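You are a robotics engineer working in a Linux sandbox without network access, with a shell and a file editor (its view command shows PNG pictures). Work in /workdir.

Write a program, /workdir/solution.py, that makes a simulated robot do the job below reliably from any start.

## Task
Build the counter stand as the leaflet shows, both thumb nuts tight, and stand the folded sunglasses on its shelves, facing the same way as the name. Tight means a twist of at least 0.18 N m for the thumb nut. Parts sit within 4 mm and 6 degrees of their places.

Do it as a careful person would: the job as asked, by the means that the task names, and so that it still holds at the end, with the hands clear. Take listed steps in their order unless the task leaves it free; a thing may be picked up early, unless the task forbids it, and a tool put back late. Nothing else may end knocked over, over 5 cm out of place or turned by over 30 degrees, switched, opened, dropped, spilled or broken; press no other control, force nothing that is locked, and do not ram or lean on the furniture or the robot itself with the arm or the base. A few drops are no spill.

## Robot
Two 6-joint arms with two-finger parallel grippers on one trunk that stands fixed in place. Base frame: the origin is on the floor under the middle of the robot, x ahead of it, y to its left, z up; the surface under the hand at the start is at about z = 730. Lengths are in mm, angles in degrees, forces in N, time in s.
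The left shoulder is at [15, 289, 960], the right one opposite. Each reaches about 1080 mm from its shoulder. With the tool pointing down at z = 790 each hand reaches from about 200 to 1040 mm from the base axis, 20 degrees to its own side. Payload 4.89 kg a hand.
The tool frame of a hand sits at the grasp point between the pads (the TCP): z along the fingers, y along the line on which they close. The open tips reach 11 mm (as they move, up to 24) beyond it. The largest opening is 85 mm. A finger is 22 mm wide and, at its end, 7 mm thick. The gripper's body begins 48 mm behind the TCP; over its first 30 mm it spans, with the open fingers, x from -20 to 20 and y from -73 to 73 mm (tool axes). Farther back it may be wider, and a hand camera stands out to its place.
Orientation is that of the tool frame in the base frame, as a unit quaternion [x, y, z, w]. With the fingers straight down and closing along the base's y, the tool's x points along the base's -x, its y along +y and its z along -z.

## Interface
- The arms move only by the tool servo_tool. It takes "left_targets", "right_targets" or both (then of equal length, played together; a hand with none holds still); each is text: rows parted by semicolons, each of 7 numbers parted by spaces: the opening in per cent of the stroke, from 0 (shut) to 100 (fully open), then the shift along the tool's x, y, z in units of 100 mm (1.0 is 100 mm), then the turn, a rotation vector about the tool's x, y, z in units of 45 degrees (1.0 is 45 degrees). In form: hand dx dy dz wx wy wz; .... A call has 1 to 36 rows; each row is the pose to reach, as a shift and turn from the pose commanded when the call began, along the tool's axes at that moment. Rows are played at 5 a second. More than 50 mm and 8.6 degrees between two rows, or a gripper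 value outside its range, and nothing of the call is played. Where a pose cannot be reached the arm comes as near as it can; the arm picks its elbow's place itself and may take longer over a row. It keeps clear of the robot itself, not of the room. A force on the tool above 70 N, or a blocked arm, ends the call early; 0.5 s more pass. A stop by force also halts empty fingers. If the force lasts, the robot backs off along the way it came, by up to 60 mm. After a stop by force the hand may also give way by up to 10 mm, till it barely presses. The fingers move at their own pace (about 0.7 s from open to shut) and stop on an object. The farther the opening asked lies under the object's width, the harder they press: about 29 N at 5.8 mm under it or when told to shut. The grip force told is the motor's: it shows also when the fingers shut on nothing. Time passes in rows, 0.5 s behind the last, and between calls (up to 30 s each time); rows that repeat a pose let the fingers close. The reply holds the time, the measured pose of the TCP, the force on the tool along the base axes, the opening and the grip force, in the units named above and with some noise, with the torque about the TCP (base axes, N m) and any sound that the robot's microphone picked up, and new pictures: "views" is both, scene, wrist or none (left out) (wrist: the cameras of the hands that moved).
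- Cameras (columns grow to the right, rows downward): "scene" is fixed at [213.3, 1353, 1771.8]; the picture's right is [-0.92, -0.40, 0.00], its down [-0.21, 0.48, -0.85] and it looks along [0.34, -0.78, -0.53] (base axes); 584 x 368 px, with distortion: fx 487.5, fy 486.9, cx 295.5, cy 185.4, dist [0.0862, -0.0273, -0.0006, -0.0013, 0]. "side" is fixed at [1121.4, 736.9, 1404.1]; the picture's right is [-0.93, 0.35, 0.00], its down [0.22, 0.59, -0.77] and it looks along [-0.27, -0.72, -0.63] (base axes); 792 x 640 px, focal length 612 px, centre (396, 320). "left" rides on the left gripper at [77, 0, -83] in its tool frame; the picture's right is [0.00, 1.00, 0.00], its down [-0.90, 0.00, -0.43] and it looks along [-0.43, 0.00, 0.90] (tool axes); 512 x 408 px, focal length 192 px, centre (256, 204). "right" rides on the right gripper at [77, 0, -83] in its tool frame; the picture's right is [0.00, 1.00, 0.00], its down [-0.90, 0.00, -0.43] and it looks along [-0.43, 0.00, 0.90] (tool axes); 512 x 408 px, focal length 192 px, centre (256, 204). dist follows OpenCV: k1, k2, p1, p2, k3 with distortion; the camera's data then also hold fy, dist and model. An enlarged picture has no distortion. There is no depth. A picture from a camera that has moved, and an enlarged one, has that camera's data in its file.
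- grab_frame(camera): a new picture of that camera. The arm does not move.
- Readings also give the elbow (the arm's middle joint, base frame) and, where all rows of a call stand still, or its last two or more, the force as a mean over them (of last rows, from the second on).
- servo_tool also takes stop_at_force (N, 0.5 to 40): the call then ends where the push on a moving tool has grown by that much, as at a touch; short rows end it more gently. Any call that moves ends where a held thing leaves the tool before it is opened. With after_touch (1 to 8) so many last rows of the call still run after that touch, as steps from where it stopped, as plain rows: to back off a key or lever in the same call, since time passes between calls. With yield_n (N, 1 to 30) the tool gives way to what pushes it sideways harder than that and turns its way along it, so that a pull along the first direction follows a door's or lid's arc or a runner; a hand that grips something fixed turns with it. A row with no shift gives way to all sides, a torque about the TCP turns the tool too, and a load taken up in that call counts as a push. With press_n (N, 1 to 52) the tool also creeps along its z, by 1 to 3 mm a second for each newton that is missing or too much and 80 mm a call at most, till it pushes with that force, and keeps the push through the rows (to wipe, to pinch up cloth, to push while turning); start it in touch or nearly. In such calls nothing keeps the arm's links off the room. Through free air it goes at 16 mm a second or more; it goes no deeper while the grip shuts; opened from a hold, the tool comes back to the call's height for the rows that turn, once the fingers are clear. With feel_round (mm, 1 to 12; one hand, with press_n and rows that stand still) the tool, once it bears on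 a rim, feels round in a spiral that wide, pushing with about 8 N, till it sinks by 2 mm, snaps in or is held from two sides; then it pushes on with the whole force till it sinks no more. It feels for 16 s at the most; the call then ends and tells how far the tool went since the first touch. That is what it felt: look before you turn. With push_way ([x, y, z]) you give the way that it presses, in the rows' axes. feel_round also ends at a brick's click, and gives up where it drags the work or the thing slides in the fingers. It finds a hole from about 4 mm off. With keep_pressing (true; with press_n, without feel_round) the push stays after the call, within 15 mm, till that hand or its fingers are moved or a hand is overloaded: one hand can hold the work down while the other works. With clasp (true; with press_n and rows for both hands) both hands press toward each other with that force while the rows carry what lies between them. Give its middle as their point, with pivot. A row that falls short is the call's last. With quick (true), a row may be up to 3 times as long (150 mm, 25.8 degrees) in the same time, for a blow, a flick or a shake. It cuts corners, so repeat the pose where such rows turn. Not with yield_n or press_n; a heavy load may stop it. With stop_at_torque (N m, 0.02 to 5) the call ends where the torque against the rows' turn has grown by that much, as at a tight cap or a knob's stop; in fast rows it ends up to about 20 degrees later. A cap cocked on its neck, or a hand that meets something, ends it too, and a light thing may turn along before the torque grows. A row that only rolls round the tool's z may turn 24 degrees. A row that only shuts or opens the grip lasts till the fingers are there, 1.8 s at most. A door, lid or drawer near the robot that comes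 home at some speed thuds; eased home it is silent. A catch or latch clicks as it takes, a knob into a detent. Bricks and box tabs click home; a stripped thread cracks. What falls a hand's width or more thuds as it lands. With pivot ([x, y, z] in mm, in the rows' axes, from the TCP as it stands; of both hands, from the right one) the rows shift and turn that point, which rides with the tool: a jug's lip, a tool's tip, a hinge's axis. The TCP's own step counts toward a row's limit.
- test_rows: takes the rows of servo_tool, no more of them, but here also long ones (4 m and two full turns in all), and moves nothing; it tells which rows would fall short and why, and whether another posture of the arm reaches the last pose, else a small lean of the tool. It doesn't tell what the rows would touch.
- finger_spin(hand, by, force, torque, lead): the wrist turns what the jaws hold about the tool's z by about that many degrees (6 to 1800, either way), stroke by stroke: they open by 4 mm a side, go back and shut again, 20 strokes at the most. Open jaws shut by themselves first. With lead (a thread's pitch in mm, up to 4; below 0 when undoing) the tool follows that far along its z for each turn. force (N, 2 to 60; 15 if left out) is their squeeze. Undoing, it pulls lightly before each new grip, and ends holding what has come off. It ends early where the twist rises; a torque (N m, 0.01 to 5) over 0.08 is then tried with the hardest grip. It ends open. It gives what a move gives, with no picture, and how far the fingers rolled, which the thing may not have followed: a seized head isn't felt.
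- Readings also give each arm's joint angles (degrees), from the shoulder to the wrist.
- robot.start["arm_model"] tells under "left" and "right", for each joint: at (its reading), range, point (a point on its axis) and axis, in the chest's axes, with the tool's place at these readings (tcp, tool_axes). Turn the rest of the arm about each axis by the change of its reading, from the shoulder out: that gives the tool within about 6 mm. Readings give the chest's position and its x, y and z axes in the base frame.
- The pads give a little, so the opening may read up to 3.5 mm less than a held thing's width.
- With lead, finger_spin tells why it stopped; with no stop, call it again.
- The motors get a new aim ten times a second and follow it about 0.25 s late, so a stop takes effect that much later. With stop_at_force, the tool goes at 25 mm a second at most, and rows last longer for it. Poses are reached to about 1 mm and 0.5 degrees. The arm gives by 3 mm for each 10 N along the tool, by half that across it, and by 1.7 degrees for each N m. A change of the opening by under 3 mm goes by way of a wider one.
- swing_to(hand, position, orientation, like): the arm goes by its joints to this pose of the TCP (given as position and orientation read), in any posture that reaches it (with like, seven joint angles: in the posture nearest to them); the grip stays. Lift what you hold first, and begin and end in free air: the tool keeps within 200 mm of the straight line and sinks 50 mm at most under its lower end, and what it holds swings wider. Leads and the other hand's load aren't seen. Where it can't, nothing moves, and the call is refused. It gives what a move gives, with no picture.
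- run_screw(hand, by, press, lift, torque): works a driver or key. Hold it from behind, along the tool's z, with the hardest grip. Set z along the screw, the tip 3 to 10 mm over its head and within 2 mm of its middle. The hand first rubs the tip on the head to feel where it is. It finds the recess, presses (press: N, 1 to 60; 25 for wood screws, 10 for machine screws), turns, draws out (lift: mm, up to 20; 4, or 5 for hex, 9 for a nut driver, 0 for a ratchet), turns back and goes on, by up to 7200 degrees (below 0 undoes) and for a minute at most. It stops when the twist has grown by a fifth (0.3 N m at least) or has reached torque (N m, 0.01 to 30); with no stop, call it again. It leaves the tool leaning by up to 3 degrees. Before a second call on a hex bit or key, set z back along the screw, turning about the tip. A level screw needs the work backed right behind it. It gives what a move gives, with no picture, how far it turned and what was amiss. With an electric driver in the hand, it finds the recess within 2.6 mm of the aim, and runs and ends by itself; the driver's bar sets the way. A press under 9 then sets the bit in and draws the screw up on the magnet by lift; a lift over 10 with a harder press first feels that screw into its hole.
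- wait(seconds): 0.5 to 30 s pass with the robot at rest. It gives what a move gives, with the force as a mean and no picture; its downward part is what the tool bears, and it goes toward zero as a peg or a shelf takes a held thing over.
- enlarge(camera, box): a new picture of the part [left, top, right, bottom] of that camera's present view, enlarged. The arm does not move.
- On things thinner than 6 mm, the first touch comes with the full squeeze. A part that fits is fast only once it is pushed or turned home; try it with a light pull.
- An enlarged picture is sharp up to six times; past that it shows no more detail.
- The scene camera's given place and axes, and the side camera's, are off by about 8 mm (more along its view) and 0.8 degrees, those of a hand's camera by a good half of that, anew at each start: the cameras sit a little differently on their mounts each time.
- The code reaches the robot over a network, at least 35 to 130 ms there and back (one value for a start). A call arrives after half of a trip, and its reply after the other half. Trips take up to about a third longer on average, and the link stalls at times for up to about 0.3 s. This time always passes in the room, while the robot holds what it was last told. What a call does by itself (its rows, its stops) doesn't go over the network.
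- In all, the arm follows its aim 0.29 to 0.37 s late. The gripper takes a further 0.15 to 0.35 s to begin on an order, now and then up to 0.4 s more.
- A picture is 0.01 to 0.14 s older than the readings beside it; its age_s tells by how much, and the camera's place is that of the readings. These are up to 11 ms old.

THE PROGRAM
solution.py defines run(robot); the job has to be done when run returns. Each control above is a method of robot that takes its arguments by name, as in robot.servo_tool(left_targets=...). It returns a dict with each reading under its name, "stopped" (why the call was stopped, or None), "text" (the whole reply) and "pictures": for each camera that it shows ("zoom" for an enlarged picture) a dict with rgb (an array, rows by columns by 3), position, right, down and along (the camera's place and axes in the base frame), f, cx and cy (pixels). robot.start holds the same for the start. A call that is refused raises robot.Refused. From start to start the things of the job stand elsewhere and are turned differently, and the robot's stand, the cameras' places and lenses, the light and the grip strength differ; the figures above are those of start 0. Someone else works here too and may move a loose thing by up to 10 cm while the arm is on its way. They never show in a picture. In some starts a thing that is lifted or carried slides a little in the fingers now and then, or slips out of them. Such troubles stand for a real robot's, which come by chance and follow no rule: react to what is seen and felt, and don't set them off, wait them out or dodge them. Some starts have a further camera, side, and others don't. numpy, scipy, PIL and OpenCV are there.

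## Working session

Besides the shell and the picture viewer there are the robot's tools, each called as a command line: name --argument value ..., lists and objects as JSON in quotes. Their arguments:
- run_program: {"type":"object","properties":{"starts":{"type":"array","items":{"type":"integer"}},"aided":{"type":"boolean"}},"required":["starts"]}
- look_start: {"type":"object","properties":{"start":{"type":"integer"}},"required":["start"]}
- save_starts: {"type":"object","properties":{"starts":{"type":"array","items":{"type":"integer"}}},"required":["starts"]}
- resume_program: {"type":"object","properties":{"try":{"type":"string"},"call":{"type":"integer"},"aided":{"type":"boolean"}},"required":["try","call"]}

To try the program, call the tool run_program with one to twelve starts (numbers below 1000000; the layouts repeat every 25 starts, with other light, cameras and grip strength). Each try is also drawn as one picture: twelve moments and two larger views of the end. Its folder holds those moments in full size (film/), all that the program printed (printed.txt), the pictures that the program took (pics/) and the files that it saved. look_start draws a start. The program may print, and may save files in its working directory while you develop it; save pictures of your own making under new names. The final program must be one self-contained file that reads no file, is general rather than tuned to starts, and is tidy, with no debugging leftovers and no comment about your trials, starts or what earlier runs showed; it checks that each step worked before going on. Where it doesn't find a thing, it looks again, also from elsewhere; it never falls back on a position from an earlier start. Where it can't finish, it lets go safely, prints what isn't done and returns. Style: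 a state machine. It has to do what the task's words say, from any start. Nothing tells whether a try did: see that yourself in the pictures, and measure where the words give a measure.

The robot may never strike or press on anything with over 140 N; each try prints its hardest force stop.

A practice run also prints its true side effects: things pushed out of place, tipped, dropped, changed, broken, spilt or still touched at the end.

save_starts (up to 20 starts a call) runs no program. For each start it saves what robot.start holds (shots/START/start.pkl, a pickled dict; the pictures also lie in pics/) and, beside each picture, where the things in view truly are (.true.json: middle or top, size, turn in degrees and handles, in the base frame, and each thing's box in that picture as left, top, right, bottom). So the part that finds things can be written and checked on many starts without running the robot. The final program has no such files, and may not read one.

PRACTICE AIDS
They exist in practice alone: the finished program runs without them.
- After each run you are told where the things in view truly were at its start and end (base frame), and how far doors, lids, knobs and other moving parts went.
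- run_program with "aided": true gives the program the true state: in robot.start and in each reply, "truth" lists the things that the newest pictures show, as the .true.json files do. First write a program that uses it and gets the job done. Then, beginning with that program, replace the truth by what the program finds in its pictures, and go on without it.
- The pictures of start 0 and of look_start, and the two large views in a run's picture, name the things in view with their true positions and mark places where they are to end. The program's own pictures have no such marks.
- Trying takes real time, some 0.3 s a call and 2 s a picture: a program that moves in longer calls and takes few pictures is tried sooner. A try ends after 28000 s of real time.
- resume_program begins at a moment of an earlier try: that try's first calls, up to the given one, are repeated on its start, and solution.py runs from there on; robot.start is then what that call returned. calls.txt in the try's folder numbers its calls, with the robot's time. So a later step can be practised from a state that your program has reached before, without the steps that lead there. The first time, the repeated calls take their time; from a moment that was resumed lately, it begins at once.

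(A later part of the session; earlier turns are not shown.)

```bash
cd /workdir; cat src/f_cell.py
```

```text
# ---------------------------------------------------------------------------- the robot in its cell

STRAIGHT_DOWN = about(Y, 180)
HOLD_DOUBT = np.array([4, 1, 3, 1.2, 5, 1.2])
HONEYCOMB = frame(sorted(((1.7 * i + 0.85 * j, 1.47 * j, 0) for i, j in itertools.product(range(-2, 3), repeat=2)
                          if abs(i + j) < 3), key=length))


class Cell(Scene):
    """The robot among the things, and its basic moves."""

    def __init__(self, robot):
        super().__init__()
        self.robot = robot
        self.arms = [Arm("left", robot.start), Arm("right", robot.start)]
        self.at_rest = True

    def other(self, arm):
        return self.arms[arm is self.arms[0]]

    def obstacles(self, *without):
        room = [box((450, 1600), 1200, (self.table - 100, self.table)), TRUNK]
        return np.concatenate([room] + [thing.hull for thing in self.things if thing not in without])

    def free_spots(self, thing, count=120):
        """Poses on the table at which the thing can be put down with room round it."""
        grid = [(x, y, self.table) for x in range(520, 900, 30) for y in range(-560, 560, 30)
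                if cv2.pointPolygonTest(self.table_outline, (x, y), True) > 40]
        poses = frame(grid)[:, None] @ about(Z, np.arange(0, 360, 20)) @ frame(-thing.shape.middle * (1, 1, 0))
        poses = poses.reshape(-1, 4, 4)
        bounds = box(*zip(thing.shape.corners.min(0), thing.shape.corners.max(0)))
        room = clearance(poses[:, None] @ bounds, self.obstacles(thing)[2:], 70)
        mixing = np.random.default_rng(0).uniform(0, 20, len(poses))
        order = np.argsort(0.05 * np.abs(poses[:, 0, 3] - 740) + mixing - room)
        return poses[order[room[order] > 20][:count]]

    def call(self, control, **arguments):
        reply = getattr(self.robot, control)(**arguments)
        self.at_rest = control != "servo_tool"
        for arm in self.arms:
            if f"{arm.name}_position" in reply:
                arm.read(reply)
        for arm in self.arms:
            if arm.load:
                arm.load.pose = arm.tool @ inv(arm.hold)
                if not arm.holding:
                    raise Trouble(f"the {arm.load.name} slipped out of the hand")
        return reply

    def play(self, arm, tools, opening=None, **options):
        """Plays tool frames as rows. Tells why the arm stopped early, if it did."""
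        if opening is not None:
            arm.opening = opening
        while len(tools):
            steps = inv(arm.command) @ tools
            wide = np.nonzero(length(turn_of(steps)) > 160)[0]
            count = min([36, len(tools), *wide[:1]])
            rows = np.column_stack([np.full(count, arm.opening / STROKE * 100),
                                    place_of(steps[:count]) / 100, turn_of(steps[:count]) / 45])
            text = "; ".join(" ".join(f"{value:.6f}" for value in row) for row in rows)
            stopped = self.call("servo_tool", **{f"{arm.name}_targets": text}, **options)["stopped"]
            if stopped or "press_n" in options:
                arm.command = arm.tool
                return stopped
            arm.command, tools = tools[count - 1], tools[count:]
        return None

    def glide(self, arm, tool, step=25.0, **options):
        """A straight move."""
        distance, angle = apart(arm.command, tool)
        count = int(max(distance / step, angle / 6)) + 1
        return self.play(arm, blend(arm.command, tool, np.arange(1, count + 1) / count), **options)

    def set_fingers(self, arm, opening):
        self.play(arm, arm.command[None], opening)

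    def settle(self, arm, tool, within=0.4, tries=4):
        """Goes to a tool frame close by in free air, and trims the pose till it reads right."""
        for _ in range(tries):
            arm.command = blend(arm.command, arm.tool, 0.7)
            if self.glide(arm, tool, 12, stop_at_force=15):
                raise Trouble(f"the {arm.name} hand met something")
            if close(arm.tool, tool, within, 0.7 * within):
                break

    def travel(self, arm, tool, opening=None):
        """Takes the arm, and what it holds, through free air to a tool frame."""
        (start, goal), (_, margin) = arm.solve(np.array([arm.command, tool]))
        if margin < -3:
            raise NoWay(f"the {arm.name} arm can't reach the pose")
        hand = [hand_boxes(round(arm.width))]
        if arm.load:
            hand.append(inv(arm.hold) @ arm.load.shape.hull)
        if opening is not None and abs(opening - arm.width) > 1:
            hand.append(hand_boxes(opening))
        obstacles = np.concatenate([self.obstacles(arm.load), grown(self.other(arm).body(), 5)])
        path, room = route(arm, start, goal, np.concatenate(hand), obstacles, self.table)
        tools = arm.links(path)[0]
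        distance, angle = apart(tools[:-1], tools[1:])
        if arm.load:
            room = np.minimum(room, length(place_of(tools) - place_of(tool)) / 4)
        pace = np.clip(np.minimum(room[:-1], room[1:]) / 30, 0.3, 1)
        effort = np.r_[0, np.cumsum(np.maximum(distance / 46, angle / 8) / pace + 1e-6)]
        marks = np.linspace(0, effort[-1], int(effort[-1]) + 2)[int(close(tools[0], arm.command, 1, 0.2)):]
        rows = arm.links(np.column_stack([np.interp(marks, effort, joint) for joint in path.T]))[0]
        stopped = self.play(arm, np.concatenate([rows, [tool]]), opening)
        if not stopped and not close(arm.tool, tool, 6, 3):
            self.call("wait", seconds=1)
        missed = apart(arm.tool, tool)[0]
        arm.command = blend(arm.command, arm.tool, 0.6 if missed < 6 else 1)
        if stopped or missed > 12:
            raise Trouble(f"the {arm.name} arm did not arrive")

    def park(self, *arms):
        for arm in arms:
            home = frame((arm.base[0] + 380, arm.base[1] + 60 * arm.side, self.table + 330)) @ STRAIGHT_DOWN
            if not arm.load and not close(arm.tool, home, 20, 10):
                self.travel(arm, home, STROKE)

    def look(self, arm, points, margin=0.12):
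        """A picture of the arm's camera, enlarged to what it takes to show the points."""
        if not self.at_rest:
            self.call("wait", seconds=0.5)
        local = carry(inv(arm.tool @ CAMERA_MOUNT), points)
        pixels = np.clip(FOCAL * local[:, :2] / np.maximum(local[:, 2:], 1) + FRAME_SIZE / 2, 0, FRAME_SIZE)
        share = np.clip((np.ptp(pixels, axis=0) / FRAME_SIZE).max() * (1 + 2 * margin), 1 / 6, 1)
        half = FRAME_SIZE * share / 2
        middle = np.clip((pixels.min(0) + pixels.max(0)) / 2, half, FRAME_SIZE - half)
        reply = self.call("enlarge", camera=arm.name, box=[round(v) for v in (*(middle - half), *(middle + half))])
        screens = np.concatenate([arm.body()[6:-3], self.other(arm).body()])
        return Picture(reply["pictures"]["zoom"], arm, screens)

    def observe(self, arm, points, slants, distances, prefer=None, avoid=()):
        """Takes the arm's empty hand to where its camera sees the points. Tells whether it got there."""
        obstacles = np.concatenate([self.obstacles(), self.other(arm).body(), *avoid])
        screens = np.concatenate([self.other(arm).body(), self.solids()])
        for tool in viewpoints(arm, points.mean(0), points, obstacles, screens, slants, distances, prefer)[:40:8]:
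            try:
                self.travel(arm, tool, STROKE)
                return True
            except NoWay:
                continue
        return False

    def view(self, points, slants, distances, prefer=None):
        """Pictures of the points from each free hand that can get a view of them."""
        pictures = []
        for arm in self.arms:
            if not arm.load and self.observe(arm, points, slants, distances, prefer):
                pictures.append(self.look(arm, points))
                self.park(arm)
        return pictures

    def sweep(self, aside):
        """Pictures of the whole table, from places that lie `aside` of the usual ones."""
        pictures = []
        for arm, lanes in zip(self.arms, ((330, 60), (-480, -200))):
            for y, (x, pitch) in itertools.product(() if arm.load else lanes, ((700, 26), (760, 53))):
                camera = frame((x - abs(aside) / 2, y + aside, self.table + 470)) @ about(Y, 180 - pitch) @ about(Z, 90)
                try:
                    self.travel(arm, camera @ inv(CAMERA_MOUNT), STROKE)
                except NoWay:
                    continue
                pictures.append(self.look(arm, carry(camera, np.array([(-72, -97, 100), (72, 17, 100)])), 0))
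            self.park(arm)
        return pictures

    def close_in(self, arm, tool):
        """Brings the open fingers round a thing."""
        self.settle(arm, tool @ along(Z, -STAND_OFF), 1.5, 1)
        self.settle(arm, tool @ along(Z, -26), 0.7, 3)
        if self.glide(arm, tool, stop_at_force=8) and not close(arm.tool, tool, 3, 3):
            raise Trouble(f"the {arm.name} hand met something")

    def clasp(self, arm, thing, grip):
        """Shuts the fingers on a thing; on sunglasses only lightly."""
        for opening in np.arange(grip.width - 2, 5, -3.1) if "glasses" in thing.name else [0]:
            self.set_fingers(arm, opening)
            if arm.squeeze > 7:
                break
        if not arm.holding or abs(arm.width - grip.width) > 6:
            raise Trouble(f"the fingers did not find the {thing.name}")
        miss = place_of(inv(thing.pose @ grip.taken().tool) @ arm.tool) * (1, 0, 1)
        arm.load, arm.grip, arm.hold = thing, replace(grip, skew=frame()), grip.tool @ frame(miss)

    def let_go(self, arm):
        arm.load = None
        self.set_fingers(arm, arm.grip.opening(releasing=True))
        self.glide(arm, arm.command @ along(Z, -STAND_OFF), 20)

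    def measure_hold(self, arm, pictures):
        """Measures how the held thing sits between the fingers."""
        thing, tool = arm.load, next(picture.tool for picture in pictures if picture.arm is arm)
        fits, jammed = [], arm.width > arm.grip.width + 1.2 and "glasses" not in thing.name
        for scale in (1, (3, 3, 3, 8, 3, 8) if jammed else (3, 1, 3, 1, 3, 1)):
            guess = Guess(thing.shape, tool @ inv(arm.hold), tool @ along(Z, 8), HOLD_DOUBT * scale)
            fits.append(self.measure(guess, pictures, thing))
        fit = fits[1] if fits[1].agreement > fits[0].agreement + 0.05 else fits[0]
        if fit.agreement > 0.05:
            arm.hold = inv(fit.pose) @ tool
            thing.pose = arm.tool @ inv(arm.hold)

    def hover(self, arm, pose, entry, spot):
        """Holds the load over a pose that it is to enter, and looks at it and at the spot with both cameras."""
        thing, observer = arm.load, self.other(arm)
        self.travel(arm, along(Z, entry + HOVER) @ pose @ arm.hold)
        points = np.concatenate([thing.corners, spot + 14 * CUBE])
        ways = pose @ arm.hold @ along(Z, [0, -STAND_OFF])
        room = arm.boxes(arm.solve(ways)[0], hand_boxes(arm.grip.opening()))
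        across = 0.65 if thing.shape is NUT else 1
        self.observe(observer, points, (62, 50, 75), 200 + thing.shape.radius + np.array([0, 90, 200]),
                     lambda rays, _: 2 * np.abs(across - np.abs(unit(rays * (1, 1, 0)) @ arm.tool[:3, 1])), room)
        pictures = [self.look(hand, points) for hand in self.arms]
        self.measure_hold(arm, pictures)
        return pictures

    def lower(self, arm, mouth, seat, entry, slack, force):
        """Lowers the load along the mouth's axis, and on to its seat. Tells whether it came within `slack` of that."""
        def height():
            return arm.load.pose[2, 3] - seat[2, 3]

        self.settle(arm, along(Z, entry + 4) @ mouth @ arm.hold)
        stopped = self.glide(arm, along(Z, max(entry - 16, -7)) @ mouth @ arm.hold, 2, stop_at_force=force)
        if not stopped and entry > 9:
            self.glide(arm, along(Z, -7) @ seat @ arm.hold, 4, stop_at_force=force)
        before = np.inf
        while slack < height() < before - 3:
            before, down = height(), arm.command[:3, :3].T @ -Z
            self.play(arm, np.array([arm.command] * 6), press_n=force + 3, push_way=down.tolist())
        if height() <= slack:
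            return True
        self.glide(arm, along(Z, entry + 5 - height()) @ arm.command, 12)
        return False

    def insert(self, arm, mouth, seat, entry, slack):
        """Lowers the load into its seat. Where it catches on the rim, it is lifted and tried a little aside."""
        if not any(self.lower(arm, aside @ mouth, seat, entry, slack, 5) for aside in HONEYCOMB):
            raise Trouble(f"the {arm.load.name} does not go into its place")

    def lay(self, arm, pose, slack):
        """Lowers the load till it stands on what is under it."""
        if not self.lower(arm, pose, pose, 6, slack, 2.5):
            raise Trouble(f"the {arm.load.name} does not go down to its place")

    def set_down(self, arm, pose, entry=0):
        self.hover(arm, pose, entry, place_of(pose))
        if entry:
            self.insert(arm, pose, pose, entry, 7)
        else:
            self.lay(arm, pose, 7)
        self.let_go(arm)
        self.park(self.other(arm))
```

```bash
cd /workdir; cat src/g_job.py; cat dev/log.py
```

```text
# ---------------------------------------------------------------------------- the job

SNUG, TIGHT = 0.1, 0.26
ROUNDS = 24


class Job(Cell):
    """The state machine: each state does its work and returns the next one."""

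    def __init__(self, robot):
        super().__init__(robot)
        self.done, self.tight, self.first_pictures = {}, [], []
        self.step = self.thing = self.plan = self.origin = self.last_seen = None
        self.rounds = 0

    def work(self):
        state = self.survey
        while state:
            try:
                state = state()
            except (Trouble, self.robot.Refused) as trouble:
                print(f"{state.__name__}: {trouble}")
                self.rounds += 1
                state = self.recover if self.rounds < ROUNDS else self.give_up

    @property
    def holder(self):
        return next((arm for arm in self.arms if arm.load), None)

    def seat(self, step):
        return self.foot.pose @ step.seat

    def seated(self, thing):
        """The thing as it would be in the present step's seat."""
        return Thing(thing.name, self.seat(self.step), self.foot, self.step.entry + 5)

    def sits(self, thing, step, height=3):
        misses = inv(self.seat(step)) @ thing.pose @ thing.shape.turns
        x, y, z = place_of(misses[0])
        return np.hypot(x, y) < 6 and abs(z) < height and length(turn_of(misses)).min() < (15 if thing.shape is NUT else 7)

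    def survey(self):
        """Finds the table and everything on it."""
        self.things, self.first_pictures = [], []
        pictures = self.first_pictures
        for arm in self.arms:
            self.find_pads(self.look(arm, carry(arm.tool, PADS.corners)))
        for aside in (0, 70, -70):
            pictures += self.sweep(aside)
            self.find_table(pictures)
            if self.calibrate(pictures):
                for name in SHAPES:
                    self.discover(name, pictures, fallen=aside < 0 and bool(SHAPES[name].grips))
                if not any(self.lacking(step.name) for step in STEPS):
                    break
        if not self.named("foot"):
            raise Trouble("the foot is not to be seen")
        return self.align_cameras

    def align_cameras(self):
        """Takes close pictures of the foot from all sides, to learn how the hand cameras are mounted."""
        points, pictures = carry(self.foot.pose, FOOT.corners * (0.8, 1, 1)), self.first_pictures
        for arm in self.arms:
            tools = [STRAIGHT_DOWN]
            for slants, distance in (((10, 0, 20), 230), ((40, 30), 260), ((25, 10), 170), ((40, 30), 260), ((25, 10), 170)):
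                def novel(_, options):
                    return -np.minimum(apart(options[:, None], np.array(tools))[1].min(1), 100) / 40

                if self.observe(arm, points, slants, (distance, distance + 60), novel):
                    pictures.append(self.look(arm, points))
                    tools.append(arm.tool)
            self.park(arm)
        if not self.calibrate(pictures):
            raise Trouble("the pictures of the foot do not agree")
        self.step, self.first_pictures = STEPS[0], []
        return self.choose

    def choose(self):
        """Goes on to the first open step, and plans the way of its part."""
        for self.step in (step for step in STEPS if step not in self.done):
            things = [thing for thing in self.named(self.step.name) if thing not in self.done.values()]
            things = [thing for thing in things if thing.carrier is self.foot] or things
            if not things:
                return self.give_up
            if self.sits(things[0], self.step) and not things[0].unsure and (things[0].shape is not NUT or things[0] in self.tight):
                self.done[self.step], self.rounds = things[0], 0
                continue
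            if things[0].shape is BOARD and things[0].unsure:
                self.thing = things[0]
                return self.identify
            plans = {Planner(self, thing, self.step).from_table(): thing for thing in things}
            self.plan = best_of(plans)
            self.rounds += 1 if self.plan else ROUNDS // 3
            if self.rounds >= ROUNDS:
                return self.give_up
            self.thing = plans[self.plan]
            return self.approach if self.plan else self.miss(self.thing, "is out of reach where it was seen")
        return self.inspect

    def identify(self):
        """Looks at the part from one side after another, till its marks tell which way round it is."""
        thing, holder, turns = self.thing, self.holder, FLIPS[self.thing.name]
        votes, likely = 0, np.ones(len(turns), bool)
        self.park(*self.arms)
        for distance in (260, 200, 340, 260):
            faces = np.concatenate([(thing.pose @ turns[likely])[:, :3, :3] @ mark.inward for mark in MARKS[thing.name]])
            pictures = self.view(thing.corners, (55, 45, 65), distance + np.array([0, 100, 220]),
                                 lambda rays, _: 4 * (1 - (rays @ faces.T).max(1)))
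            if holder:
                pictures.append(self.look(holder, thing.corners))
                self.measure_hold(holder, pictures)
            elif not self.relocate(thing, pictures):
                return self.miss(thing)
            votes += np.array([self.markings(thing, pose, pictures) for pose in thing.pose @ turns])
            likely = votes > votes.max() - 0.3
            if likely.sum() == 1:
                turn = turns[likely][0]
                thing.pose, thing.unsure = thing.pose @ turn, False
                if holder:
                    holder.turn_load(turn)
                    self.origin.pose = self.origin.pose @ turn
                return self.carry_on if holder else self.choose
        raise Trouble(f"it can't be made out which way round the {thing.name} is")

    def approach(self):
        """Brings the open hand before the part and looks whether it is still there."""
        arm, grip, thing = self.plan.arm, self.plan.grip, self.thing
        self.park(self.other(arm))
        self.travel(arm, thing.pose @ grip.taken().tool @ along(Z, -STAND_OFF), grip.opening())
        planned = thing.pose
        if not self.relocate(thing, [self.look(arm, np.concatenate([thing.corners, place_of(planned) + 35 * CUBE]))]):
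            return self.miss(thing)
        if thing.shape is NUT:
            thing.pose = frame(place_of(thing.pose) - place_of(planned)) @ planned
        return self.take if close(thing.pose, planned, 7, 5) else self.choose

    def take(self):
        """Grips the part and lifts it free."""
        arm, grip, thing = self.plan.arm, self.plan.grip, self.thing
        self.close_in(arm, thing.pose @ grip.taken().tool)
        fit = self.measure(self.expected(thing, 2), [self.look(arm, thing.corners, 0.3)], thing)
        if fit.sight > 0.25 and (fit.agreement < 0.05 or apart(fit.pose, thing.pose)[0] > 5):
            raise Trouble(f"the {thing.name} is no longer between the fingers")
        if thing.shape is NUT and self.sits(thing, self.step, 9):
            arm.grip = grip
            return self.tighten
        self.origin = replace(thing)
        self.clasp(arm, thing, grip)
        thing.carrier, thing.rise = None, Thing.rise
        self.glide(arm, along(Z, self.origin.rise) @ arm.command, 10)
        return self.carry_on

    def carry_on(self):
        """Plans the way on for the part as it is held."""
        arm = self.holder
        self.park(self.other(arm))
        self.plan = Planner(self, self.thing, self.step).onward({arm: ([arm.grip], np.zeros(1))})
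        if not self.plan:
            return self.put_back
        return {"seat": self.mount, "put down": self.put_down, "hand over": self.hand_over}[self.plan.action]

    def put_down(self):
        """Lays the part where a hand can take it afresh."""
        self.set_down(self.holder, self.plan.pose)
        self.thing.pose = self.plan.pose
        return self.choose

    def put_back(self):
        """Returns the part to where it was taken from."""
        self.set_down(self.holder, self.origin.pose, self.origin.rise - 5 if self.origin.carrier else 0)
        self.thing.move_to(self.origin)
        return self.choose

    def hand_over(self):
        """Passes the part to the other hand."""
        giver, grip, thing = self.holder, self.plan.next_grip, self.thing
        taker = self.other(giver)
        self.travel(giver, self.plan.pose @ giver.hold)
        self.travel(taker, thing.pose @ grip.tool @ along(Z, -STAND_OFF), grip.opening())
        self.measure_hold(giver, [self.look(arm, thing.corners) for arm in self.arms])
        self.close_in(taker, thing.pose @ grip.tool)
        self.clasp(taker, thing, grip)
        self.let_go(giver)
        return self.carry_on

    def mount(self):
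        """Aims the part at what it goes on, and lowers it into its seat."""
        arm, step, thing, seat = self.holder, self.step, self.thing, self.seat(self.step)
        offset = inv(seat) @ self.plan.pose
        drop = offset[2, 3]
        arm.turn_load(about(Z, -turn_of(offset)[2]))
        pictures = self.hover(arm, along(Z, drop) @ seat, step.entry - drop, place_of(seat) + step.entry * Z)
        if thing.unsure:
            return self.identify
        if not close(arm.hold, arm.grip.tool, 9, 8):
            raise Trouble(f"the {thing.name} has shifted in the hand")
        mouth = self.measure_mouth(pictures)
        if "glasses" in thing.name:
            self.lay(arm, blend(mouth, seat, 0.5), 3)
        elif thing.shape is NUT:
            self.insert(arm, mouth, mouth, step.entry, 8)
            return self.tighten
        elif drop:
            self.insert(arm, along(Z, drop + 7) @ mouth, along(Z, drop + 7) @ seat, step.entry - drop - 7, 2)
        else:
            self.insert(arm, mouth, seat if step.supports else mouth, step.entry, 2.5)
        return self.release

    def measure_mouth(self, pictures):
        """The present step's seat, put where the parts that it goes on are seen to stand."""
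        step, seat, shifts = self.step, self.seat(self.step), []
        for support, nominal in ([(self.done[STEPS[number]], self.seat(STEPS[number])) for number in step.supports]
                                 or [(self.foot, self.foot.pose)]):
            guess = Guess(support.shape, nominal, nominal @ along(Z, 14), np.array([1, 1, 0.5, 1.5, 1.5, 1.5]))
            if support.shape is FOOT:
                guess = Guess(FOOT, nominal, seat, np.array([1.5, 1.5, 0.5, 0, 0, 0.3]))
            fit = self.measure(guess, pictures, support)
            if fit.sight > 0.2 and fit.agreement < 0 and fit.quality < 0.4:
                self.last_seen = place_of(seat)
                raise Trouble(f"the {support.name} is not in its place")
            shifts.append(fit.pose @ inv(nominal))
        left, right = (carry(shift @ seat, np.array([(x, 0, step.entry)]))[0]
                       for shift, x in ((shifts[0], -62), (shifts[-1], 62)))
        x = unit((right - left) * (1, 1, 0))
        mouth = frame_of_axes((left + right) / 2 - step.entry * Z, x, np.cross(Z, x), Z)
        if step.name == "nut":
            mouth = self.measure(Guess(STUD, mouth, mouth, np.array([1.5, 1.5, 0.3, 0, 0, 0])), pictures).pose
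        return mouth

    def tighten(self):
        """Turns the nut stroke by stroke: lightly till it is snug, then slowly with the full grip."""
        arm = self.plan.arm
        arm.load, grip, seat = None, arm.grip, self.seat(self.step)
        axis = seat @ about(Z, turn_of(inv(seat) @ arm.tool @ inv(grip.tool))[2])
        obstacles = np.concatenate([self.obstacles(self.thing), self.other(arm).body()])
        first, last = stroke_range(arm, axis @ along(Z, 1), grip, obstacles)

        def swing(end, pace, sink, **options):
            start = turn_of(inv(axis) @ arm.command @ inv(grip.tool))[2]
            shares = np.linspace(0, 1, int(abs(end - start) / pace) + 2)[1:]
            poses = axis @ along(Z, 2 - sink * shares) @ about(Z, start + shares * (end - start))
            return self.play(arm, poses @ grip.tool, **options)

        stops = 0
        for turned in range(0, 4500, first - last):
            self.set_fingers(arm, grip.opening(releasing=True))
            swing(first, 22, 0, quick=True)
            firm = stops or turned > 2800
            self.set_fingers(arm, 0 if firm else grip.width - 3.5)
            if not arm.holding or abs(arm.width - grip.width) > 4:
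                raise Trouble("the nut is not on its post")
            stopped = (swing(last, 3, 1, stop_at_torque=TIGHT) if firm else
                       swing(last, 20, 1.5, quick=True, stop_at_torque=SNUG))
            stops = stops + 1 if stopped else 0
            if stops == 3:
                self.tight.append(self.thing)
                return self.release
        self.thing.move_to(self.seated(self.thing))
        raise Trouble("the nut does not come tight")

    def release(self):
        """Lets go, and looks whether the part sits in its place."""
        arm, thing = self.plan.arm, self.thing
        thing.move_to(self.seated(thing))
        self.let_go(arm)
        found = self.relocate(thing, [self.look(hand, thing.corners, 0.25) for hand in self.arms])
        self.park(self.other(arm))
        return self.choose if found else self.miss(thing)

    def inspect(self):
        """Looks the finished stand over."""
        self.park(*self.arms)
        pictures = self.view(np.concatenate([thing.corners for thing in self.done.values()]), (45, 55, 35), (360, 440, 520))
        for step, thing in self.done.items():
            fit = self.measure(self.expected(thing, 2), pictures, thing)
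            if thing.shape.colour and fit.sight > 0.5 and not fit.plausible:
                self.step = step
                return self.miss(self.done.pop(step))
        print("The stand is built and the sunglasses stand on it.")
        return None

    def miss(self, thing, finding="is not where it was expected"):
        print(f"the {thing.name} {finding}")
        self.thing, self.last_seen = thing, place_of(thing.pose)
        return self.search

    def search(self):
        """Looks for a missing part round the place where it was last seen, then all over the table."""
        thing = self.thing
        self.park(*self.arms)
        ring = (*self.last_seen[:2], self.table + 30) + CUBE * (140, 140, 30)
        pictures = self.view(ring, (20, 35, 5, 50), (360, 440, 520))
        for aside in (None, 0, 70):
            if aside is not None:
                pictures += self.sweep(aside)
            for base in self.named("foot") + self.named("block"):
                fit = self.measure(self.expected(base, 1), pictures, base)
                if fit.sight > 0.3 and fit.agreement < 0.1 and fit.quality < 0.4:
                    self.relocate(base, pictures)
            if self.holder:
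                self.last_seen = None
                return self.carry_on
            if self.relocate(thing, pictures, fallen=True):
                nearer = self.view(thing.corners, (35, 20, 50), 170 + thing.shape.radius + np.array([0, 80, 160]))
                if self.relocate(thing, nearer + pictures[:2], fallen=True):
                    self.last_seen = None
                    return self.choose
        return self.give_up

    def recover(self):
        """Draws the empty hands back after trouble, and takes the work up again."""
        for arm in self.arms:
            arm.command = arm.tool
        for arm in self.arms:
            dropped = arm.load and not arm.holding
            if dropped:
                thing, arm.load, self.last_seen = arm.load, None, place_of(arm.load.pose)
                places = [self.origin, self.seated(thing)]
                thing.move_to(min(places, key=lambda place: length((place_of(place.pose) - self.last_seen)[:2])))
            elif arm.load:
                arm.grip = replace(arm.grip, tool=arm.hold)
            others = np.concatenate([self.obstacles(), self.other(arm).body()])
            if dropped or not arm.load and clearance(arm.body(), others) < 25:
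                self.set_fingers(arm, max(arm.opening, min(arm.width + RELEASE_SLACK, STROKE)))
                self.glide(arm, arm.command @ along(Z, -STAND_OFF), stop_at_force=15)
        if not self.step:
            return self.survey
        if self.last_seen is not None:
            return self.search
        return self.carry_on if self.holder else self.choose

    def give_up(self):
        """Puts back what is held, clears the hands and tells what is left undone."""
        for action in (self.recover, lambda: self.holder and self.put_back(), lambda: self.park(*self.arms)):
            try:
                action()
            except (Trouble, self.robot.Refused) as trouble:
                print(f"give_up: {trouble}")
        print("Not done:", ", ".join(step.name for step in STEPS if step not in self.done) or "the last check")
        return None


def run(robot):
    Job(robot).work()

import pickle,time,traceback,builtins,sys
np.set_printoptions(precision=1,suppress=True,linewidth=190)
NM={'concrete foot':'foot','drilled block':'block','grooved upright':'upright','long maple post':'long post','short maple post':'short post','mirror panel':'mirror','name board':'board','small shelf':'shelf','thumb nut':'nut','sample sunglasses':'glasses'}
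NAME={id(v):k for k,v in SHAPES.items()}; NAME[id(STUD)]='stud'; NAME[id(PADS)]='pads'
class Dev(Job):
    truth=[]; cases=[]; pics={}; t=0; state=''; notes=[]; quiet=False
    def work(self):
        for n in 'survey align_cameras choose identify approach take carry_on put_down put_back hand_over mount tighten release inspect search recover give_up'.split():
            def wrap(f,n=n):
                def g():
                    self.state=n; c0=time.process_time()
                    if n not in('choose','carry_on'): print('%4.0f %s %s'%(self.t,n.upper(),self.step.name if self.step else ''))
                    if n in('put_back','search','recover','give_up'): self.notes.append('%.0f %s %s'%(self.t,n,self.step.name if self.step else ''))
                    try: return f()
                    except (Trouble,self.robot.Refused) as e: self.notes.append('%.0f %s: %s'%(self.t,n,str(e)[:90])); raise
                    finally:
                        p=self.plan
                        if n in('choose','carry_on') and p: print('     plan',self.step.name,p.arm.name,p.action,'%.1f'%p.cost,'spot',p.grip.spot,'w',p.grip.width,'skew %.0f'%length(turn_of(p.grip.skew)),'lean %.0f'%np.degrees(np.arccos(np.clip(-p.grip.tool[2,2],-1,1))),'cpu %.0f'%(time.process_time()-c0))
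                        if n in('survey','align_cameras'): print('     cam',[a.errors.round(2).tolist() for a in self.arms],'foot',[t.pose[:3,3] for t in self.named('foot')],len(self.things))
                g.__name__=n; return g
            setattr(self,n,wrap(getattr(self,n)))
        super().work()
    def call(self,control,**a):
        R=self.robot; me=self
        class P:
            Refused=R.Refused
            def __getattr__(s,k):
                def f(**a):
                    r=getattr(R,k)(**a); me.t=r.get('t',me.t)
                    if k=='servo_tool': me.last=r['text']
                    if r.get('pictures') and r.get('truth') is not None: me.truth=[t for t in r['truth'] if t['name'] in NM]
                    h='left' if 'left_targets' in a else 'right'
                    snd=[l for l in r['text'].split('\n') if 'heard' in l]
                    if snd: me.notes.append('%.0f %s %s'%(me.t,me.state,snd[0]))
                    if r.get('stopped') or snd or 'press_n' in a or (me.state=='tighten' and 'stop_at_torque' in a):
                        A=me.arms[h=='right']; z=''
                        if me.step and me.state in('mount','tighten') and A.hold is not None:
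                            T=frame(r[h+'_position'],np.degrees(Rotation.from_quat(r[h+'_orientation']).as_rotvec())); d=inv(me.seat(me.step))@T@inv(A.hold if A.load else A.grip.tool); z='at %s %.0f'%(place_of(d),turn_of(d)[2])
                        print('       >',(r.get('stopped') or '-').split('hand): ')[-1][:48],*snd,z,'F',np.array(r[h+'_force']),'tz',r[h+'_torque'][2],'w',r[h+'_gripper_width'],r[h+'_finger_force'],{k:v for k,v in a.items() if k.startswith(('stop','press'))})
                    return r
                return f
        self.robot=P()
        try: return super().call(control,**a)
        finally: self.robot=R
    def look(self,arm,points,margin=.12):
        p=super().look(arm,points,margin); p.n=len(self.pics); p.truth=self.truth
        self.pics[p.n]=dict(png=cv2.imencode('.png',p.rgb)[1],arm=arm.name,screens=p.screens,mount=p.tool@CAMERA_MOUNT,focal=p.focal,centre=p.centre,truth=self.truth,t=self.t,new=True)
        return p
    def travel(self,arm,tool,opening=None):
        try: super().travel(arm,tool,opening)
        except Trouble as e:
            if 'arrive' in str(e): print('     ARRIVE',apart(arm.tool,tool),arm.joints,arm.solve(tool)[0],[l for l in self.last.split('\n') if not l.startswith(('left_','right_','chest'))])
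            raise
    def clasp(self,arm,thing,grip):
        try: super().clasp(arm,thing,grip)
        finally: print('     clasp w',arm.width,arm.squeeze,'F',arm.force)
    def vs(self,shape,pose,pictures):
        n=NAME[id(shape)].replace('orange ','').replace('white ',''); c=[t for p in pictures for t in p.truth if NM[t['name']]==n]
        if not c: return ''
        mid=carry(pose,(shape.middle*(1,n!='glasses',1))[None])[0]; t=min(c[::-1],key=lambda t:round(length(t['centre']-mid),1))
        return '| true %s yaw %.0f tilt %d'%((t['centre']-mid),(t['yaw']-np.degrees(np.arctan2(pose[1,0],pose[0,0]))+180)%360-180,t['tilt'])
    def keep(self,kind,shape,pictures,without,fit,**kw):
        self.cases.append(dict(kind=kind,state=self.state,t=self.t,shape=NAME[id(shape)],pics=[p.n for p in pictures],things=[(t.name,t.pose.copy(),t in without) for t in self.things],
            cams={a.name:(a.errors.copy(),a.table_tone) for a in self.arms},outline=self.table_outline,fit=dict(fit.__dict__),**kw))
        return '     #%d %s %s q%.2f a%.2f s%.2f'%(len(self.cases)-1,kind,NAME[id(shape)],fit.quality,fit.agreement,fit.sight)
    def measure(self,guess,pictures,*without):
        f=super().measure(guess,pictures,*without); d=inv(guess.pivot)@f.pose@inv(guess.pose)@guess.pivot
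        s=self.keep('measure',guess.shape,pictures,without,f,guess=(guess.pose,guess.pivot,guess.doubt))
        if self.state not in('survey','align_cameras'): print(s,'shift',place_of(d),turn_of(d),self.vs(guess.shape,f.pose,pictures))
        return f
    def find(self,shape,pictures,*without,**kw):
        f=super().find(shape,pictures,*without,**kw); print(self.keep('find',shape,pictures,without,f,**kw),'at',place_of(f.pose),'up',f.pose[2,:3],self.vs(shape,f.pose,pictures)); return f
    def calibrate(self,pictures):
        ok=super().calibrate(pictures)
        if not self.named('foot'): print('     no foot'); return ok
        self.keep('calibrate',FOOT,pictures,[],Fit(self.foot.pose)); print('     calibrated',ok,self.vs(FOOT,self.foot.pose,pictures)); return ok
    def markings(self,*a):
        v=super().markings(*a); print('     markings %.2f'%v); return v
def run(robot):
    j=Dev(robot)
    try: j.work()
    except Exception: print(traceback.format_exc()[-1500:])
    pickle.dump((j.cases,j.pics),open('cases.pkl','wb'))
    import resource
    print(' '*2000+'\nt=%.0f done %d/12 rss %d cpu %.0f'%(j.t,len(j.done),resource.getrusage(0).ru_maxrss/1024,time.process_time()),*j.notes[:22],sep='\n')
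```

```bash
cd /workdir; sed -n 280,318p src/d_vision.py; cat dev/cl.py; cat dev/t6.py dev/t7.py; cat dev/ed.py
```

```text
    pivot: np.ndarray
    doubt: np.ndarray

    def poses(self, shifts):
        return self.pivot @ shifted(shifts) @ inv(self.pivot) @ self.pose

    def search(self, views, shifts=None, scatter=None):
        """The shift that the views speak for most, by random search from the given or from likely shifts."""
        rng = np.random.default_rng(1)
        doubt = np.asarray(self.doubt, float)
        if shifts is None:
            shifts, scatter = rng.normal(size=(600, 6)) * doubt * np.linspace(0, 1.5, 600)[:, None], doubt * 0.4
        shifts = shifts[:, None]
        for chains, share in ((60, 1), (30, 0.8), (16, 0.6), (10, 0.45), (6, 0.3), (4, 0.2), (2, 0.12), (1, 0.1), (1, 0)):
            flat = shifts.reshape(-1, 6)
            tolerance = 1 + share * min(np.max(scatter), 4)
            poses = self.poses(flat)
            gains, sights = np.hstack([sum(view.agreement(batch, tolerance) for view in views)
                                       for batch in np.array_split(poses, len(poses) // 1000 + 1)])
            scores = (gains / (sights + 0.4) - 0.004 * ((flat / np.maximum(doubt, 1e-6)) ** 2).sum(1)).reshape(shifts.shape[:2])
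            best = shifts[np.arange(len(shifts)), scores.argmax(1)][np.argsort(-scores.max(1))]
            cells = np.round(best / (6 * share * scatter + 1e-3))
            best = best[np.sort(np.unique(cells, axis=0, return_index=True)[1])[:chains]]
            count = 10 + 100 // chains
            shifts = best[:, None] + rng.normal(size=(len(best), count, 6)) * scatter * share * (np.arange(count) > 0)[:, None]
        return best[0]

    def matches(self, picture, pose, reach, boxes):
        screens = np.concatenate([picture.screens, boxes, pose @ self.shape.solids])
        return picture.edge_matches(self.shape.edges, pose, reach, screens)

    def adjust(self, matches, shift, reach, arms=()):
        """Fits the shift to the matches, and with it the errors of `arms`. Also gives the misses."""
        doubt = np.concatenate([self.doubt] + [MOUNT_DOUBT] * len(arms))
        values = np.concatenate([shift] + [arm.errors for arm in arms])
        count = sum(len(match.points) for match in matches)
        matches = matches + [match for arm in arms for match in arm.landmarks]
        probes = np.vstack([0 * doubt, 0.01 * np.eye(len(doubt))])
        weights = np.concatenate([match.weights * match.found for match in matches])
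from vl import *
ALL=dict(SHAPES,stud=STUD,pads=PADS)
NEWCAMS=pickle.load(open('/workdir/dev/newcams.pkl','rb'))
class Run:
    def __init__(s,run):
        s.C,s.raw=pickle.load(open(f'/workdir/runs/{run}/cases.pkl','rb')); s.arms={n:A(n) for n in('left','right')}; s.cache={}; s.name=run
        if not s.raw[0].get('new'):
            st=start(int(run.split('start')[1]))
            for h in s.arms:
                d=st['pictures'][h]; m=frame_of_axes(d['position'],d['right'],d['down'],d['along'])
                far={('4','right'):4.04,('12','right'):2.4}.get((run.split('start')[1],h),0)
                b=place_of(m@along(Z,-far)@inv(CAMERA_MOUNT))-place_of(Arm(h,st).tool)
                for p in s.raw.values():
                    if p['arm']==h: p['mount']=frame(-b)@p['mount']@along(Z,-far)
    def pic(s,n):
        if n not in s.cache:
            if len(s.cache)>40: s.cache.clear()
            s.cache[n]=pic_of(s.raw[n],s.arms); s.cache[n].truth=s.raw[n]['truth']
        return s.cache[n]
    def case(s,i):
        c=s.C[i]; S=Scene(); S.table_outline=c['outline']; S.things=[Thing(n,p) for n,p,w in c['things']]
        for n,(e,t) in c['cams'].items(): s.arms[n].errors,s.arms[n].table_tone=e[:6],t
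        if s.name in NEWCAMS and c['state'] not in('survey','align_cameras'):
            for n,a in s.arms.items(): a.errors=NEWCAMS[s.name][n][:6]
        wo=[t for t,(n,p,w) in zip(S.things,c['things']) if w]
        held=c['state'] in('mount','hand_over','put_down','put_back') and 'guess' in c and c['guess'][2][4]>=5
        for a in s.arms.values(): a.load=wo[0] if held else None
        g=Guess(ALL[c['shape']],*c['guess']) if 'guess' in c else None
        return S,g,[s.pic(n) for n in c['pics']],wo
NM2=dict(NM,**{'sample sunglasses':'glasses'})
def vs(name,pose,P):
    shape=ALL[name]; n=name.split()[-1] if 'glasses' in name else name; c=[t for p in P for t in p.truth if NM2[t['name']]==n]
    if not c: return None
    mid=carry(pose,(shape.middle*(1,n!='glasses',1))[None])[0]; t=min(c[::-1],key=lambda t:round(length(t['centre']-mid),1))
    return np.r_[t['centre']-mid,(t['yaw']-np.degrees(np.arctan2(pose[1,0],pose[0,0]))+180)%360-180,t['tilt']]
def show(run,idx,k=.8,cols=3,tint=False,crop=None):
    R=Run(run) if isinstance(run,str) else run; ims=[]
    for i in idx:
        S,g,P,wo=R.case(i); c=R.C[i]; sh=ALL[c['shape']]
        for p in P[:4]:
            ims.append(draw(p,[(sh,c['fit']['pose'])]+([(sh,g.pose,(0,0,255))] if g and 0 else []),k,boxes=S.solids(*wo),label='#%d %s'%(i,p.arm.name),crop=crop))
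            if tint: ims.append(cv2.resize(cv2.cvtColor((p.tint(sh.colour)*255).astype(np.uint8),cv2.COLOR_GRAY2BGR),None,fx=k,fy=k))
    mont(ims,cols)
if __name__=='__main__': show(sys.argv[1],eval(sys.argv[2]),*map(eval,sys.argv[3:]))
"""planner on a logged state"""
from t3 import *
def cell_of(run,i=-1):
    C,_=pickle.load(open(f'/workdir/runs/{run}/cases.pkl','rb')); k=C[i]
    c=Cell(FR(start(int(run.split('start')[1])%25))); c.table_outline=k['outline']; c.things=[Thing(n,p) for n,p,w in k['things']]
    b=c.named('block')[0]
    for t in c.things:
        if t.name in('upright','mirror','short post','long post') and length(place_of(inv(b.pose)@t.pose)[:2])<110: t.carrier,t.rise=b,26
    return c
def desc(g): return 'spot %s lean %.0f'%(g.spot,np.degrees(np.arctan2(-g.tool[0,2] if abs(g.tool[1,1])>.5 else -g.tool[1,2],-g.tool[2,2])))
def diag(c,th,st):
    P=Planner(c,th,st); pk=P.picks(th.shape.grips)
    for a in c.arms:
        g,k=pk.get(a,([],[])); e,ek=P.endings[a]
        print(' ',a.name,'picks',len(g),[(desc(x),round(y,1)) for x,y in list(zip(g,k))[:4]]); print('      ends',len(e),[(desc(x),round(y,1)) for x,y in list(zip(e,ek))[:4]])
    p=P.from_table(); print('  plan',p and (p.action,p.cost))
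if __name__=='__main__':
    c=cell_of('015_start24'); diag(c,c.named('mirror')[0],STEPS[8])
    c=cell_of('015_start17'); diag(c,c.named('nut')[0],STEPS[4])
    for s,k in((14,2),(14,3),(18,8)):
        c=mkcell(s); left=list(c.things)
        for st in STEPS[:k]:
            th=[t for t in left if t.name==st.name][0]; left.remove(th); th.pose=c.foot.pose@st.seat
        for th in left:
            if th.name==STEPS[k].name: print(s,k,th.name,th.pose[:3,3],turn_of(th.pose)[2],'foot',c.foot.pose[:3,3],turn_of(c.foot.pose)[2]); diag(c,th,STEPS[k])
from t6 import *
def spare(arm,tools):
    z=tools[...,:3,2]; wrist=place_of(tools)-HAND_LENGTH*z-arm.base; radius=length(wrist[...,:2])
    heading=np.arctan2(wrist[...,1],wrist[...,0])+arm.side*np.arcsin(WRIST_OFFSET/radius); ahead=np.stack([np.cos(heading),np.sin(heading),0*heading],-1)
    pitch=np.arctan2(-z[...,2],(z*ahead).sum(-1)); rest=wrist-WRIST_LINK*(np.sin(pitch)[...,None]*ahead+np.cos(pitch)[...,None]*Z)
    return 817-np.hypot((rest*ahead).sum(-1),rest[...,2])
def rep(c,th,pose,grips,rise,n=4,opened=True):
    ob=c.obstacles(th)
    for a in c.arms:
        T=pose@tools_of([g.taken() for g in grips]); sp=np.minimum(spare(a,T),spare(a,along(Z,rise)@T)); J,m=a.solve(T)
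        mm=np.minimum(J-JOINT_LOW,JOINT_HIGH-J); mm[:,2]=99; mm=mm.min(1)
        room=np.minimum(*[clearance(a.boxes(J,hands_of(grips,o))[:,:6],ob,10) for o in(0,1)]); room=np.minimum(room,clearance(T[:,None]@hands_of(grips,opened),ob,10))
        for name,ok in(('free',(room>1.2)&(mm>0)),('any',room>-99)):
            I=[i for i in np.argsort(-sp) if ok[i]][:n if name=='free' else 2]
            for i in I: print('  ',a.name,name,desc(grips[i]),'w',grips[i].width,'skew',turn_of(grips[i].skew).round(),'spare %.0f room %.0f'%(sp[i],room[i]),J[i].round())
def state(s,k):
    c=mkcell(s); left=list(c.things)
    for st in STEPS[:k]:
        th=[t for t in left if t.name==st.name][0]; left.remove(th); th.pose=c.foot.pose@st.seat
    return c,[t for t in left if t.name==STEPS[k].name]
if __name__=='__main__':
    c,T=state(14,3); th=T[0]; print('14'); P=Planner(c,th,STEPS[3]); rep(c,th,th.pose,th.shape.grips+P.askew_grips(),15,3)
    for s in(18,24):
        c,T=state(s,8); th=T[0]; print(s,'pick'); rep(c,th,th.pose,th.shape.grips,26,2); print(s,'seat'); rep(c,th,c.foot.pose@STEPS[8].seat,th.shape.grips,166,2)
    c,T=state(17,4); print(17); rep(c,T[0],c.foot.pose@STEPS[4].seat,[replace(g,tool=t@g.tool) for t in NUT.turns for g in NUT.grips],27,8)
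def sub(path,*pairs):
    path='/workdir/'+path; s=open(path).read()
    for a,b in pairs:
        assert s.count(a)==1,(path,a,s.count(a))
        s=s.replace(a,b)
    open(path,'w').write(s)
```

```bash
cd /workdir; cat > dev/lg.sh <<'E'
#!/bin/bash
grep -v '^\.$' /workdir/runs/$1/printed.txt | grep -v '^ *$' | grep -v stop_at_torque | cut -c1-170
E
chmod +x dev/lg.sh; dev/lg.sh 018_start32 | awk '/APPROACH mirror/{f=1} f' | head -60; ls runs/018_start32 runs/018_start32/film
```

```text
 857 APPROACH mirror
     #88 measure mirror q0.98 a0.54 s0.39 shift [ 0.1  0.1 -0.1] [-2.9 -0.1 -0.2] | true [-0.4 -1.4  0.1] yaw 0 tilt 3
 868 TAKE mirror
     #89 measure mirror q1.00 a0.49 s0.37 shift [ 0.2 -0.3  0. ] [-0.4  0.2  0.3] | true [-0.6 -1.1  0.1] yaw -0 tilt 3
     clasp w 4.0 39.3 F [ 0.  -0.5  0.4]
     plan mirror left hand over 3.3 spot (-44, 0, 70) w 4 skew 0 lean 45 cpu 2
 879 HAND_OVER mirror
     #90 measure mirror q0.93 a0.72 s0.91 shift [-0.3 -0.1 -0.1] [-0.2  0.8 -0.1] | true [-0.6 -1.1  0.1] yaw -0 tilt 0
     #91 measure mirror q0.95 a0.73 s0.88 shift [-5.8 -0.1  1.1] [-0.2  6.6 -0.1] | true [-0.   2.4  1.9] yaw -0 tilt 0
     clasp w 3.9 38.5 F [-0.3 -0.1  0. ]
     plan mirror right seat 1.1 spot (-32, 0, 124) w 4 skew 0 lean 45 cpu 1
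 909 MOUNT mirror
     #92 measure mirror q0.87 a0.33 s1.57 shift [ 0.7 -0.2 -0. ] [ 0.5  1.  -0.5] | true [-0.6 -0.1  0.2] yaw -0 tilt 1
     #93 measure mirror q0.88 a0.33 s1.58 shift [ 0.5 -0.2 -0.3] [ 0.3  0.9 -0.3] | true [-0.4 -0.1 -0.1] yaw -0 tilt 1
     #94 measure upright q0.84 a0.80 s0.38 shift [0.2 0.1 0. ] [ 0.1  0.2 -0.6] | true [ 0.4  0.5 -0.2] yaw 0 tilt 0
     #95 measure upright q0.97 a0.82 s0.42 shift [-0.1  0.  -0.1] [ 0.   0.1 -0.9] | true [-0.2 -0.3 -0. ] yaw 1 tilt 0
       > the force on the tool changed by as much as was  at [-0.2  0.9 -0.6] -0 F [ 0.2 -0.1  1.9] tz 0.02 w 3.9 39.2 {'stop_at_force': 5}
 936 RELEASE mirror
     #96 measure mirror q0.95 a0.31 s0.92 shift [7.  1.7 0.2] [ 1.3 -0.2 -0.3] | true [-1.   7.8 -0.3] yaw -0 tilt 0
     plan mirror right seat 1.6 spot (-32, 0, 124) w 4 skew 0 lean 45 cpu 0
 945 APPROACH mirror
     #97 measure mirror q0.66 a0.44 s0.10 shift [-0.6 -0.2  2.1] [ 0.1  0.2 -0.2] | true [-0.7  7.3 -2.4] yaw -0 tilt 0
the mirror is not where it was expected
 949 SEARCH mirror
     #98 measure foot q0.76 a0.03 s0.38 shift [ 0.3 -0.2  0. ] [-0.  0. -0.] | true [-0.3  0.2 -0.1] yaw -1 tilt 0
     #99 measure block q0.99 a0.72 s0.42 shift [ 0.6 -0.7  0. ] [0.  0.  0.1] 
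     #100 measure mirror q0.94 a0.33 s1.12 shift [-0.4  0.8 -2. ] [-0.1  0.2 -0. ] | true [-2.   7.6  1.7] yaw -0 tilt 0
     #101 find mirror q0.97 a0.76 s0.84 at [972.8  27.7 744.1] up [-0.2  0.5  0.9] | true [-55.2 -19.5  31.4] yaw -7 tilt 0
     #102 measure mirror q0.37 a0.18 s2.01 shift [ 0.   0.1 -0. ] [ 0.  0. -0.] | true [-55.2 -19.6  31.4] yaw -7 tilt 0
     #103 find mirror q0.79 a0.41 s0.65 at [1076.3  121.1  732. ] up [0. 1. 0.] | true [-255.1 -130.7   99. ] yaw 171 tilt 0
the mirror is out of reach where it was seen
1005 SEARCH mirror
     #104 measure foot q0.89 a0.28 s0.33 shift [ 0.5 -0.3  0. ] [-0. -0. -0.] | true [-0.6  0.3 -0.1] yaw -1 tilt 0
     #105 measure block q0.78 a0.81 s1.21 shift [ 1.9 -0.3  0. ] [ 0.  0. -0.] | true [-0.1  0.2  0. ] yaw -0 tilt 0
     #106 measure mirror q0.89 a0.37 s0.14 shift [1.2 0.4 0. ] [0.  0.  0.5] | true [-256.3 -131.1   99. ] yaw 171 tilt 0
     #107 find mirror q0.60 a0.52 s0.50 at [887.    1.8 766.3] up [0. 0. 1.] | true [-1.  -5.8 -0.3] yaw 180 tilt 0
     #108 measure mirror q0.75 a0.34 s2.13 shift [-0.4  0.9  0. ] [0.  0.  0.3] | true [-0.6 -6.7 -0.3] yaw 179 tilt 0
     #109 find mirror q0.78 a0.48 s0.71 at [1206.5  131.2  732. ] up [0. 1. 0.] | true [-255.7 -129.8   99. ] yaw -9 tilt 0
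the mirror is out of reach where it was seen
1074 SEARCH mirror
     #110 measure foot q0.93 a0.22 s0.02 shift [ 0.1 -0.2  0. ] [-0.  -0.  -0.1] | true [-0.2  0.2 -0.1] yaw -1 tilt 0
     #111 measure block q0.00 a0.00 s0.00 shift [0. 0. 0.] [ 0.  0. -0.] | true [ 1.8 -0.1  0. ] yaw -0 tilt 0
     #112 measure mirror q0.85 a0.41 s0.66 shift [-1.4 -3.6  0. ] [ 0.  -0.   0.5] | true [-254.3 -126.3   99. ] yaw -9 tilt 0
     #113 find mirror q0.86 a0.41 s0.66 at [1075.5  116.3  732. ] up [0. 1. 0.] | true [-254.2 -126.2   99. ] yaw 171 tilt 0
     #114 measure mirror q0.76 a0.35 s1.42 shift [1.1 0.1 0. ] [-0.   0.  -0.2] | true [-255.3 -126.4   99. ] yaw 171 tilt 0
     #115 find mirror q0.76 a0.41 s1.35 at [1139.8   66.   732. ] up [0. 1. 0.] | true [-248.  -134.7   99. ] yaw 81 tilt 0
1143 GIVE_UP mirror
1143 RECOVER mirror
Not done: mirror, board, orange glasses, white glasses
t=1143 done 8/12 rss 210 cpu 220
949 search mirror
1005 search mirror
1074 search mirror
1143 give_up mirror
1143 recover mirror
runs/018_start32:
calls.txt
cases.pkl
film
film.png
pics
printed.txt
solution.py

runs/018_start32/film:
00_0s.png
01_36s.png
02_88s.png
03_135s.png
04_198s.png
05_281s.png
06_349s.png
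07_484s.png
08_667s.png
09_873s.png
10_975s.png
11_1143s.png
```

```bash
cd /workdir/dev; python cl.py 018_start32 '[96,100,101]' 1 3 0
```

```text
import 2.4
```

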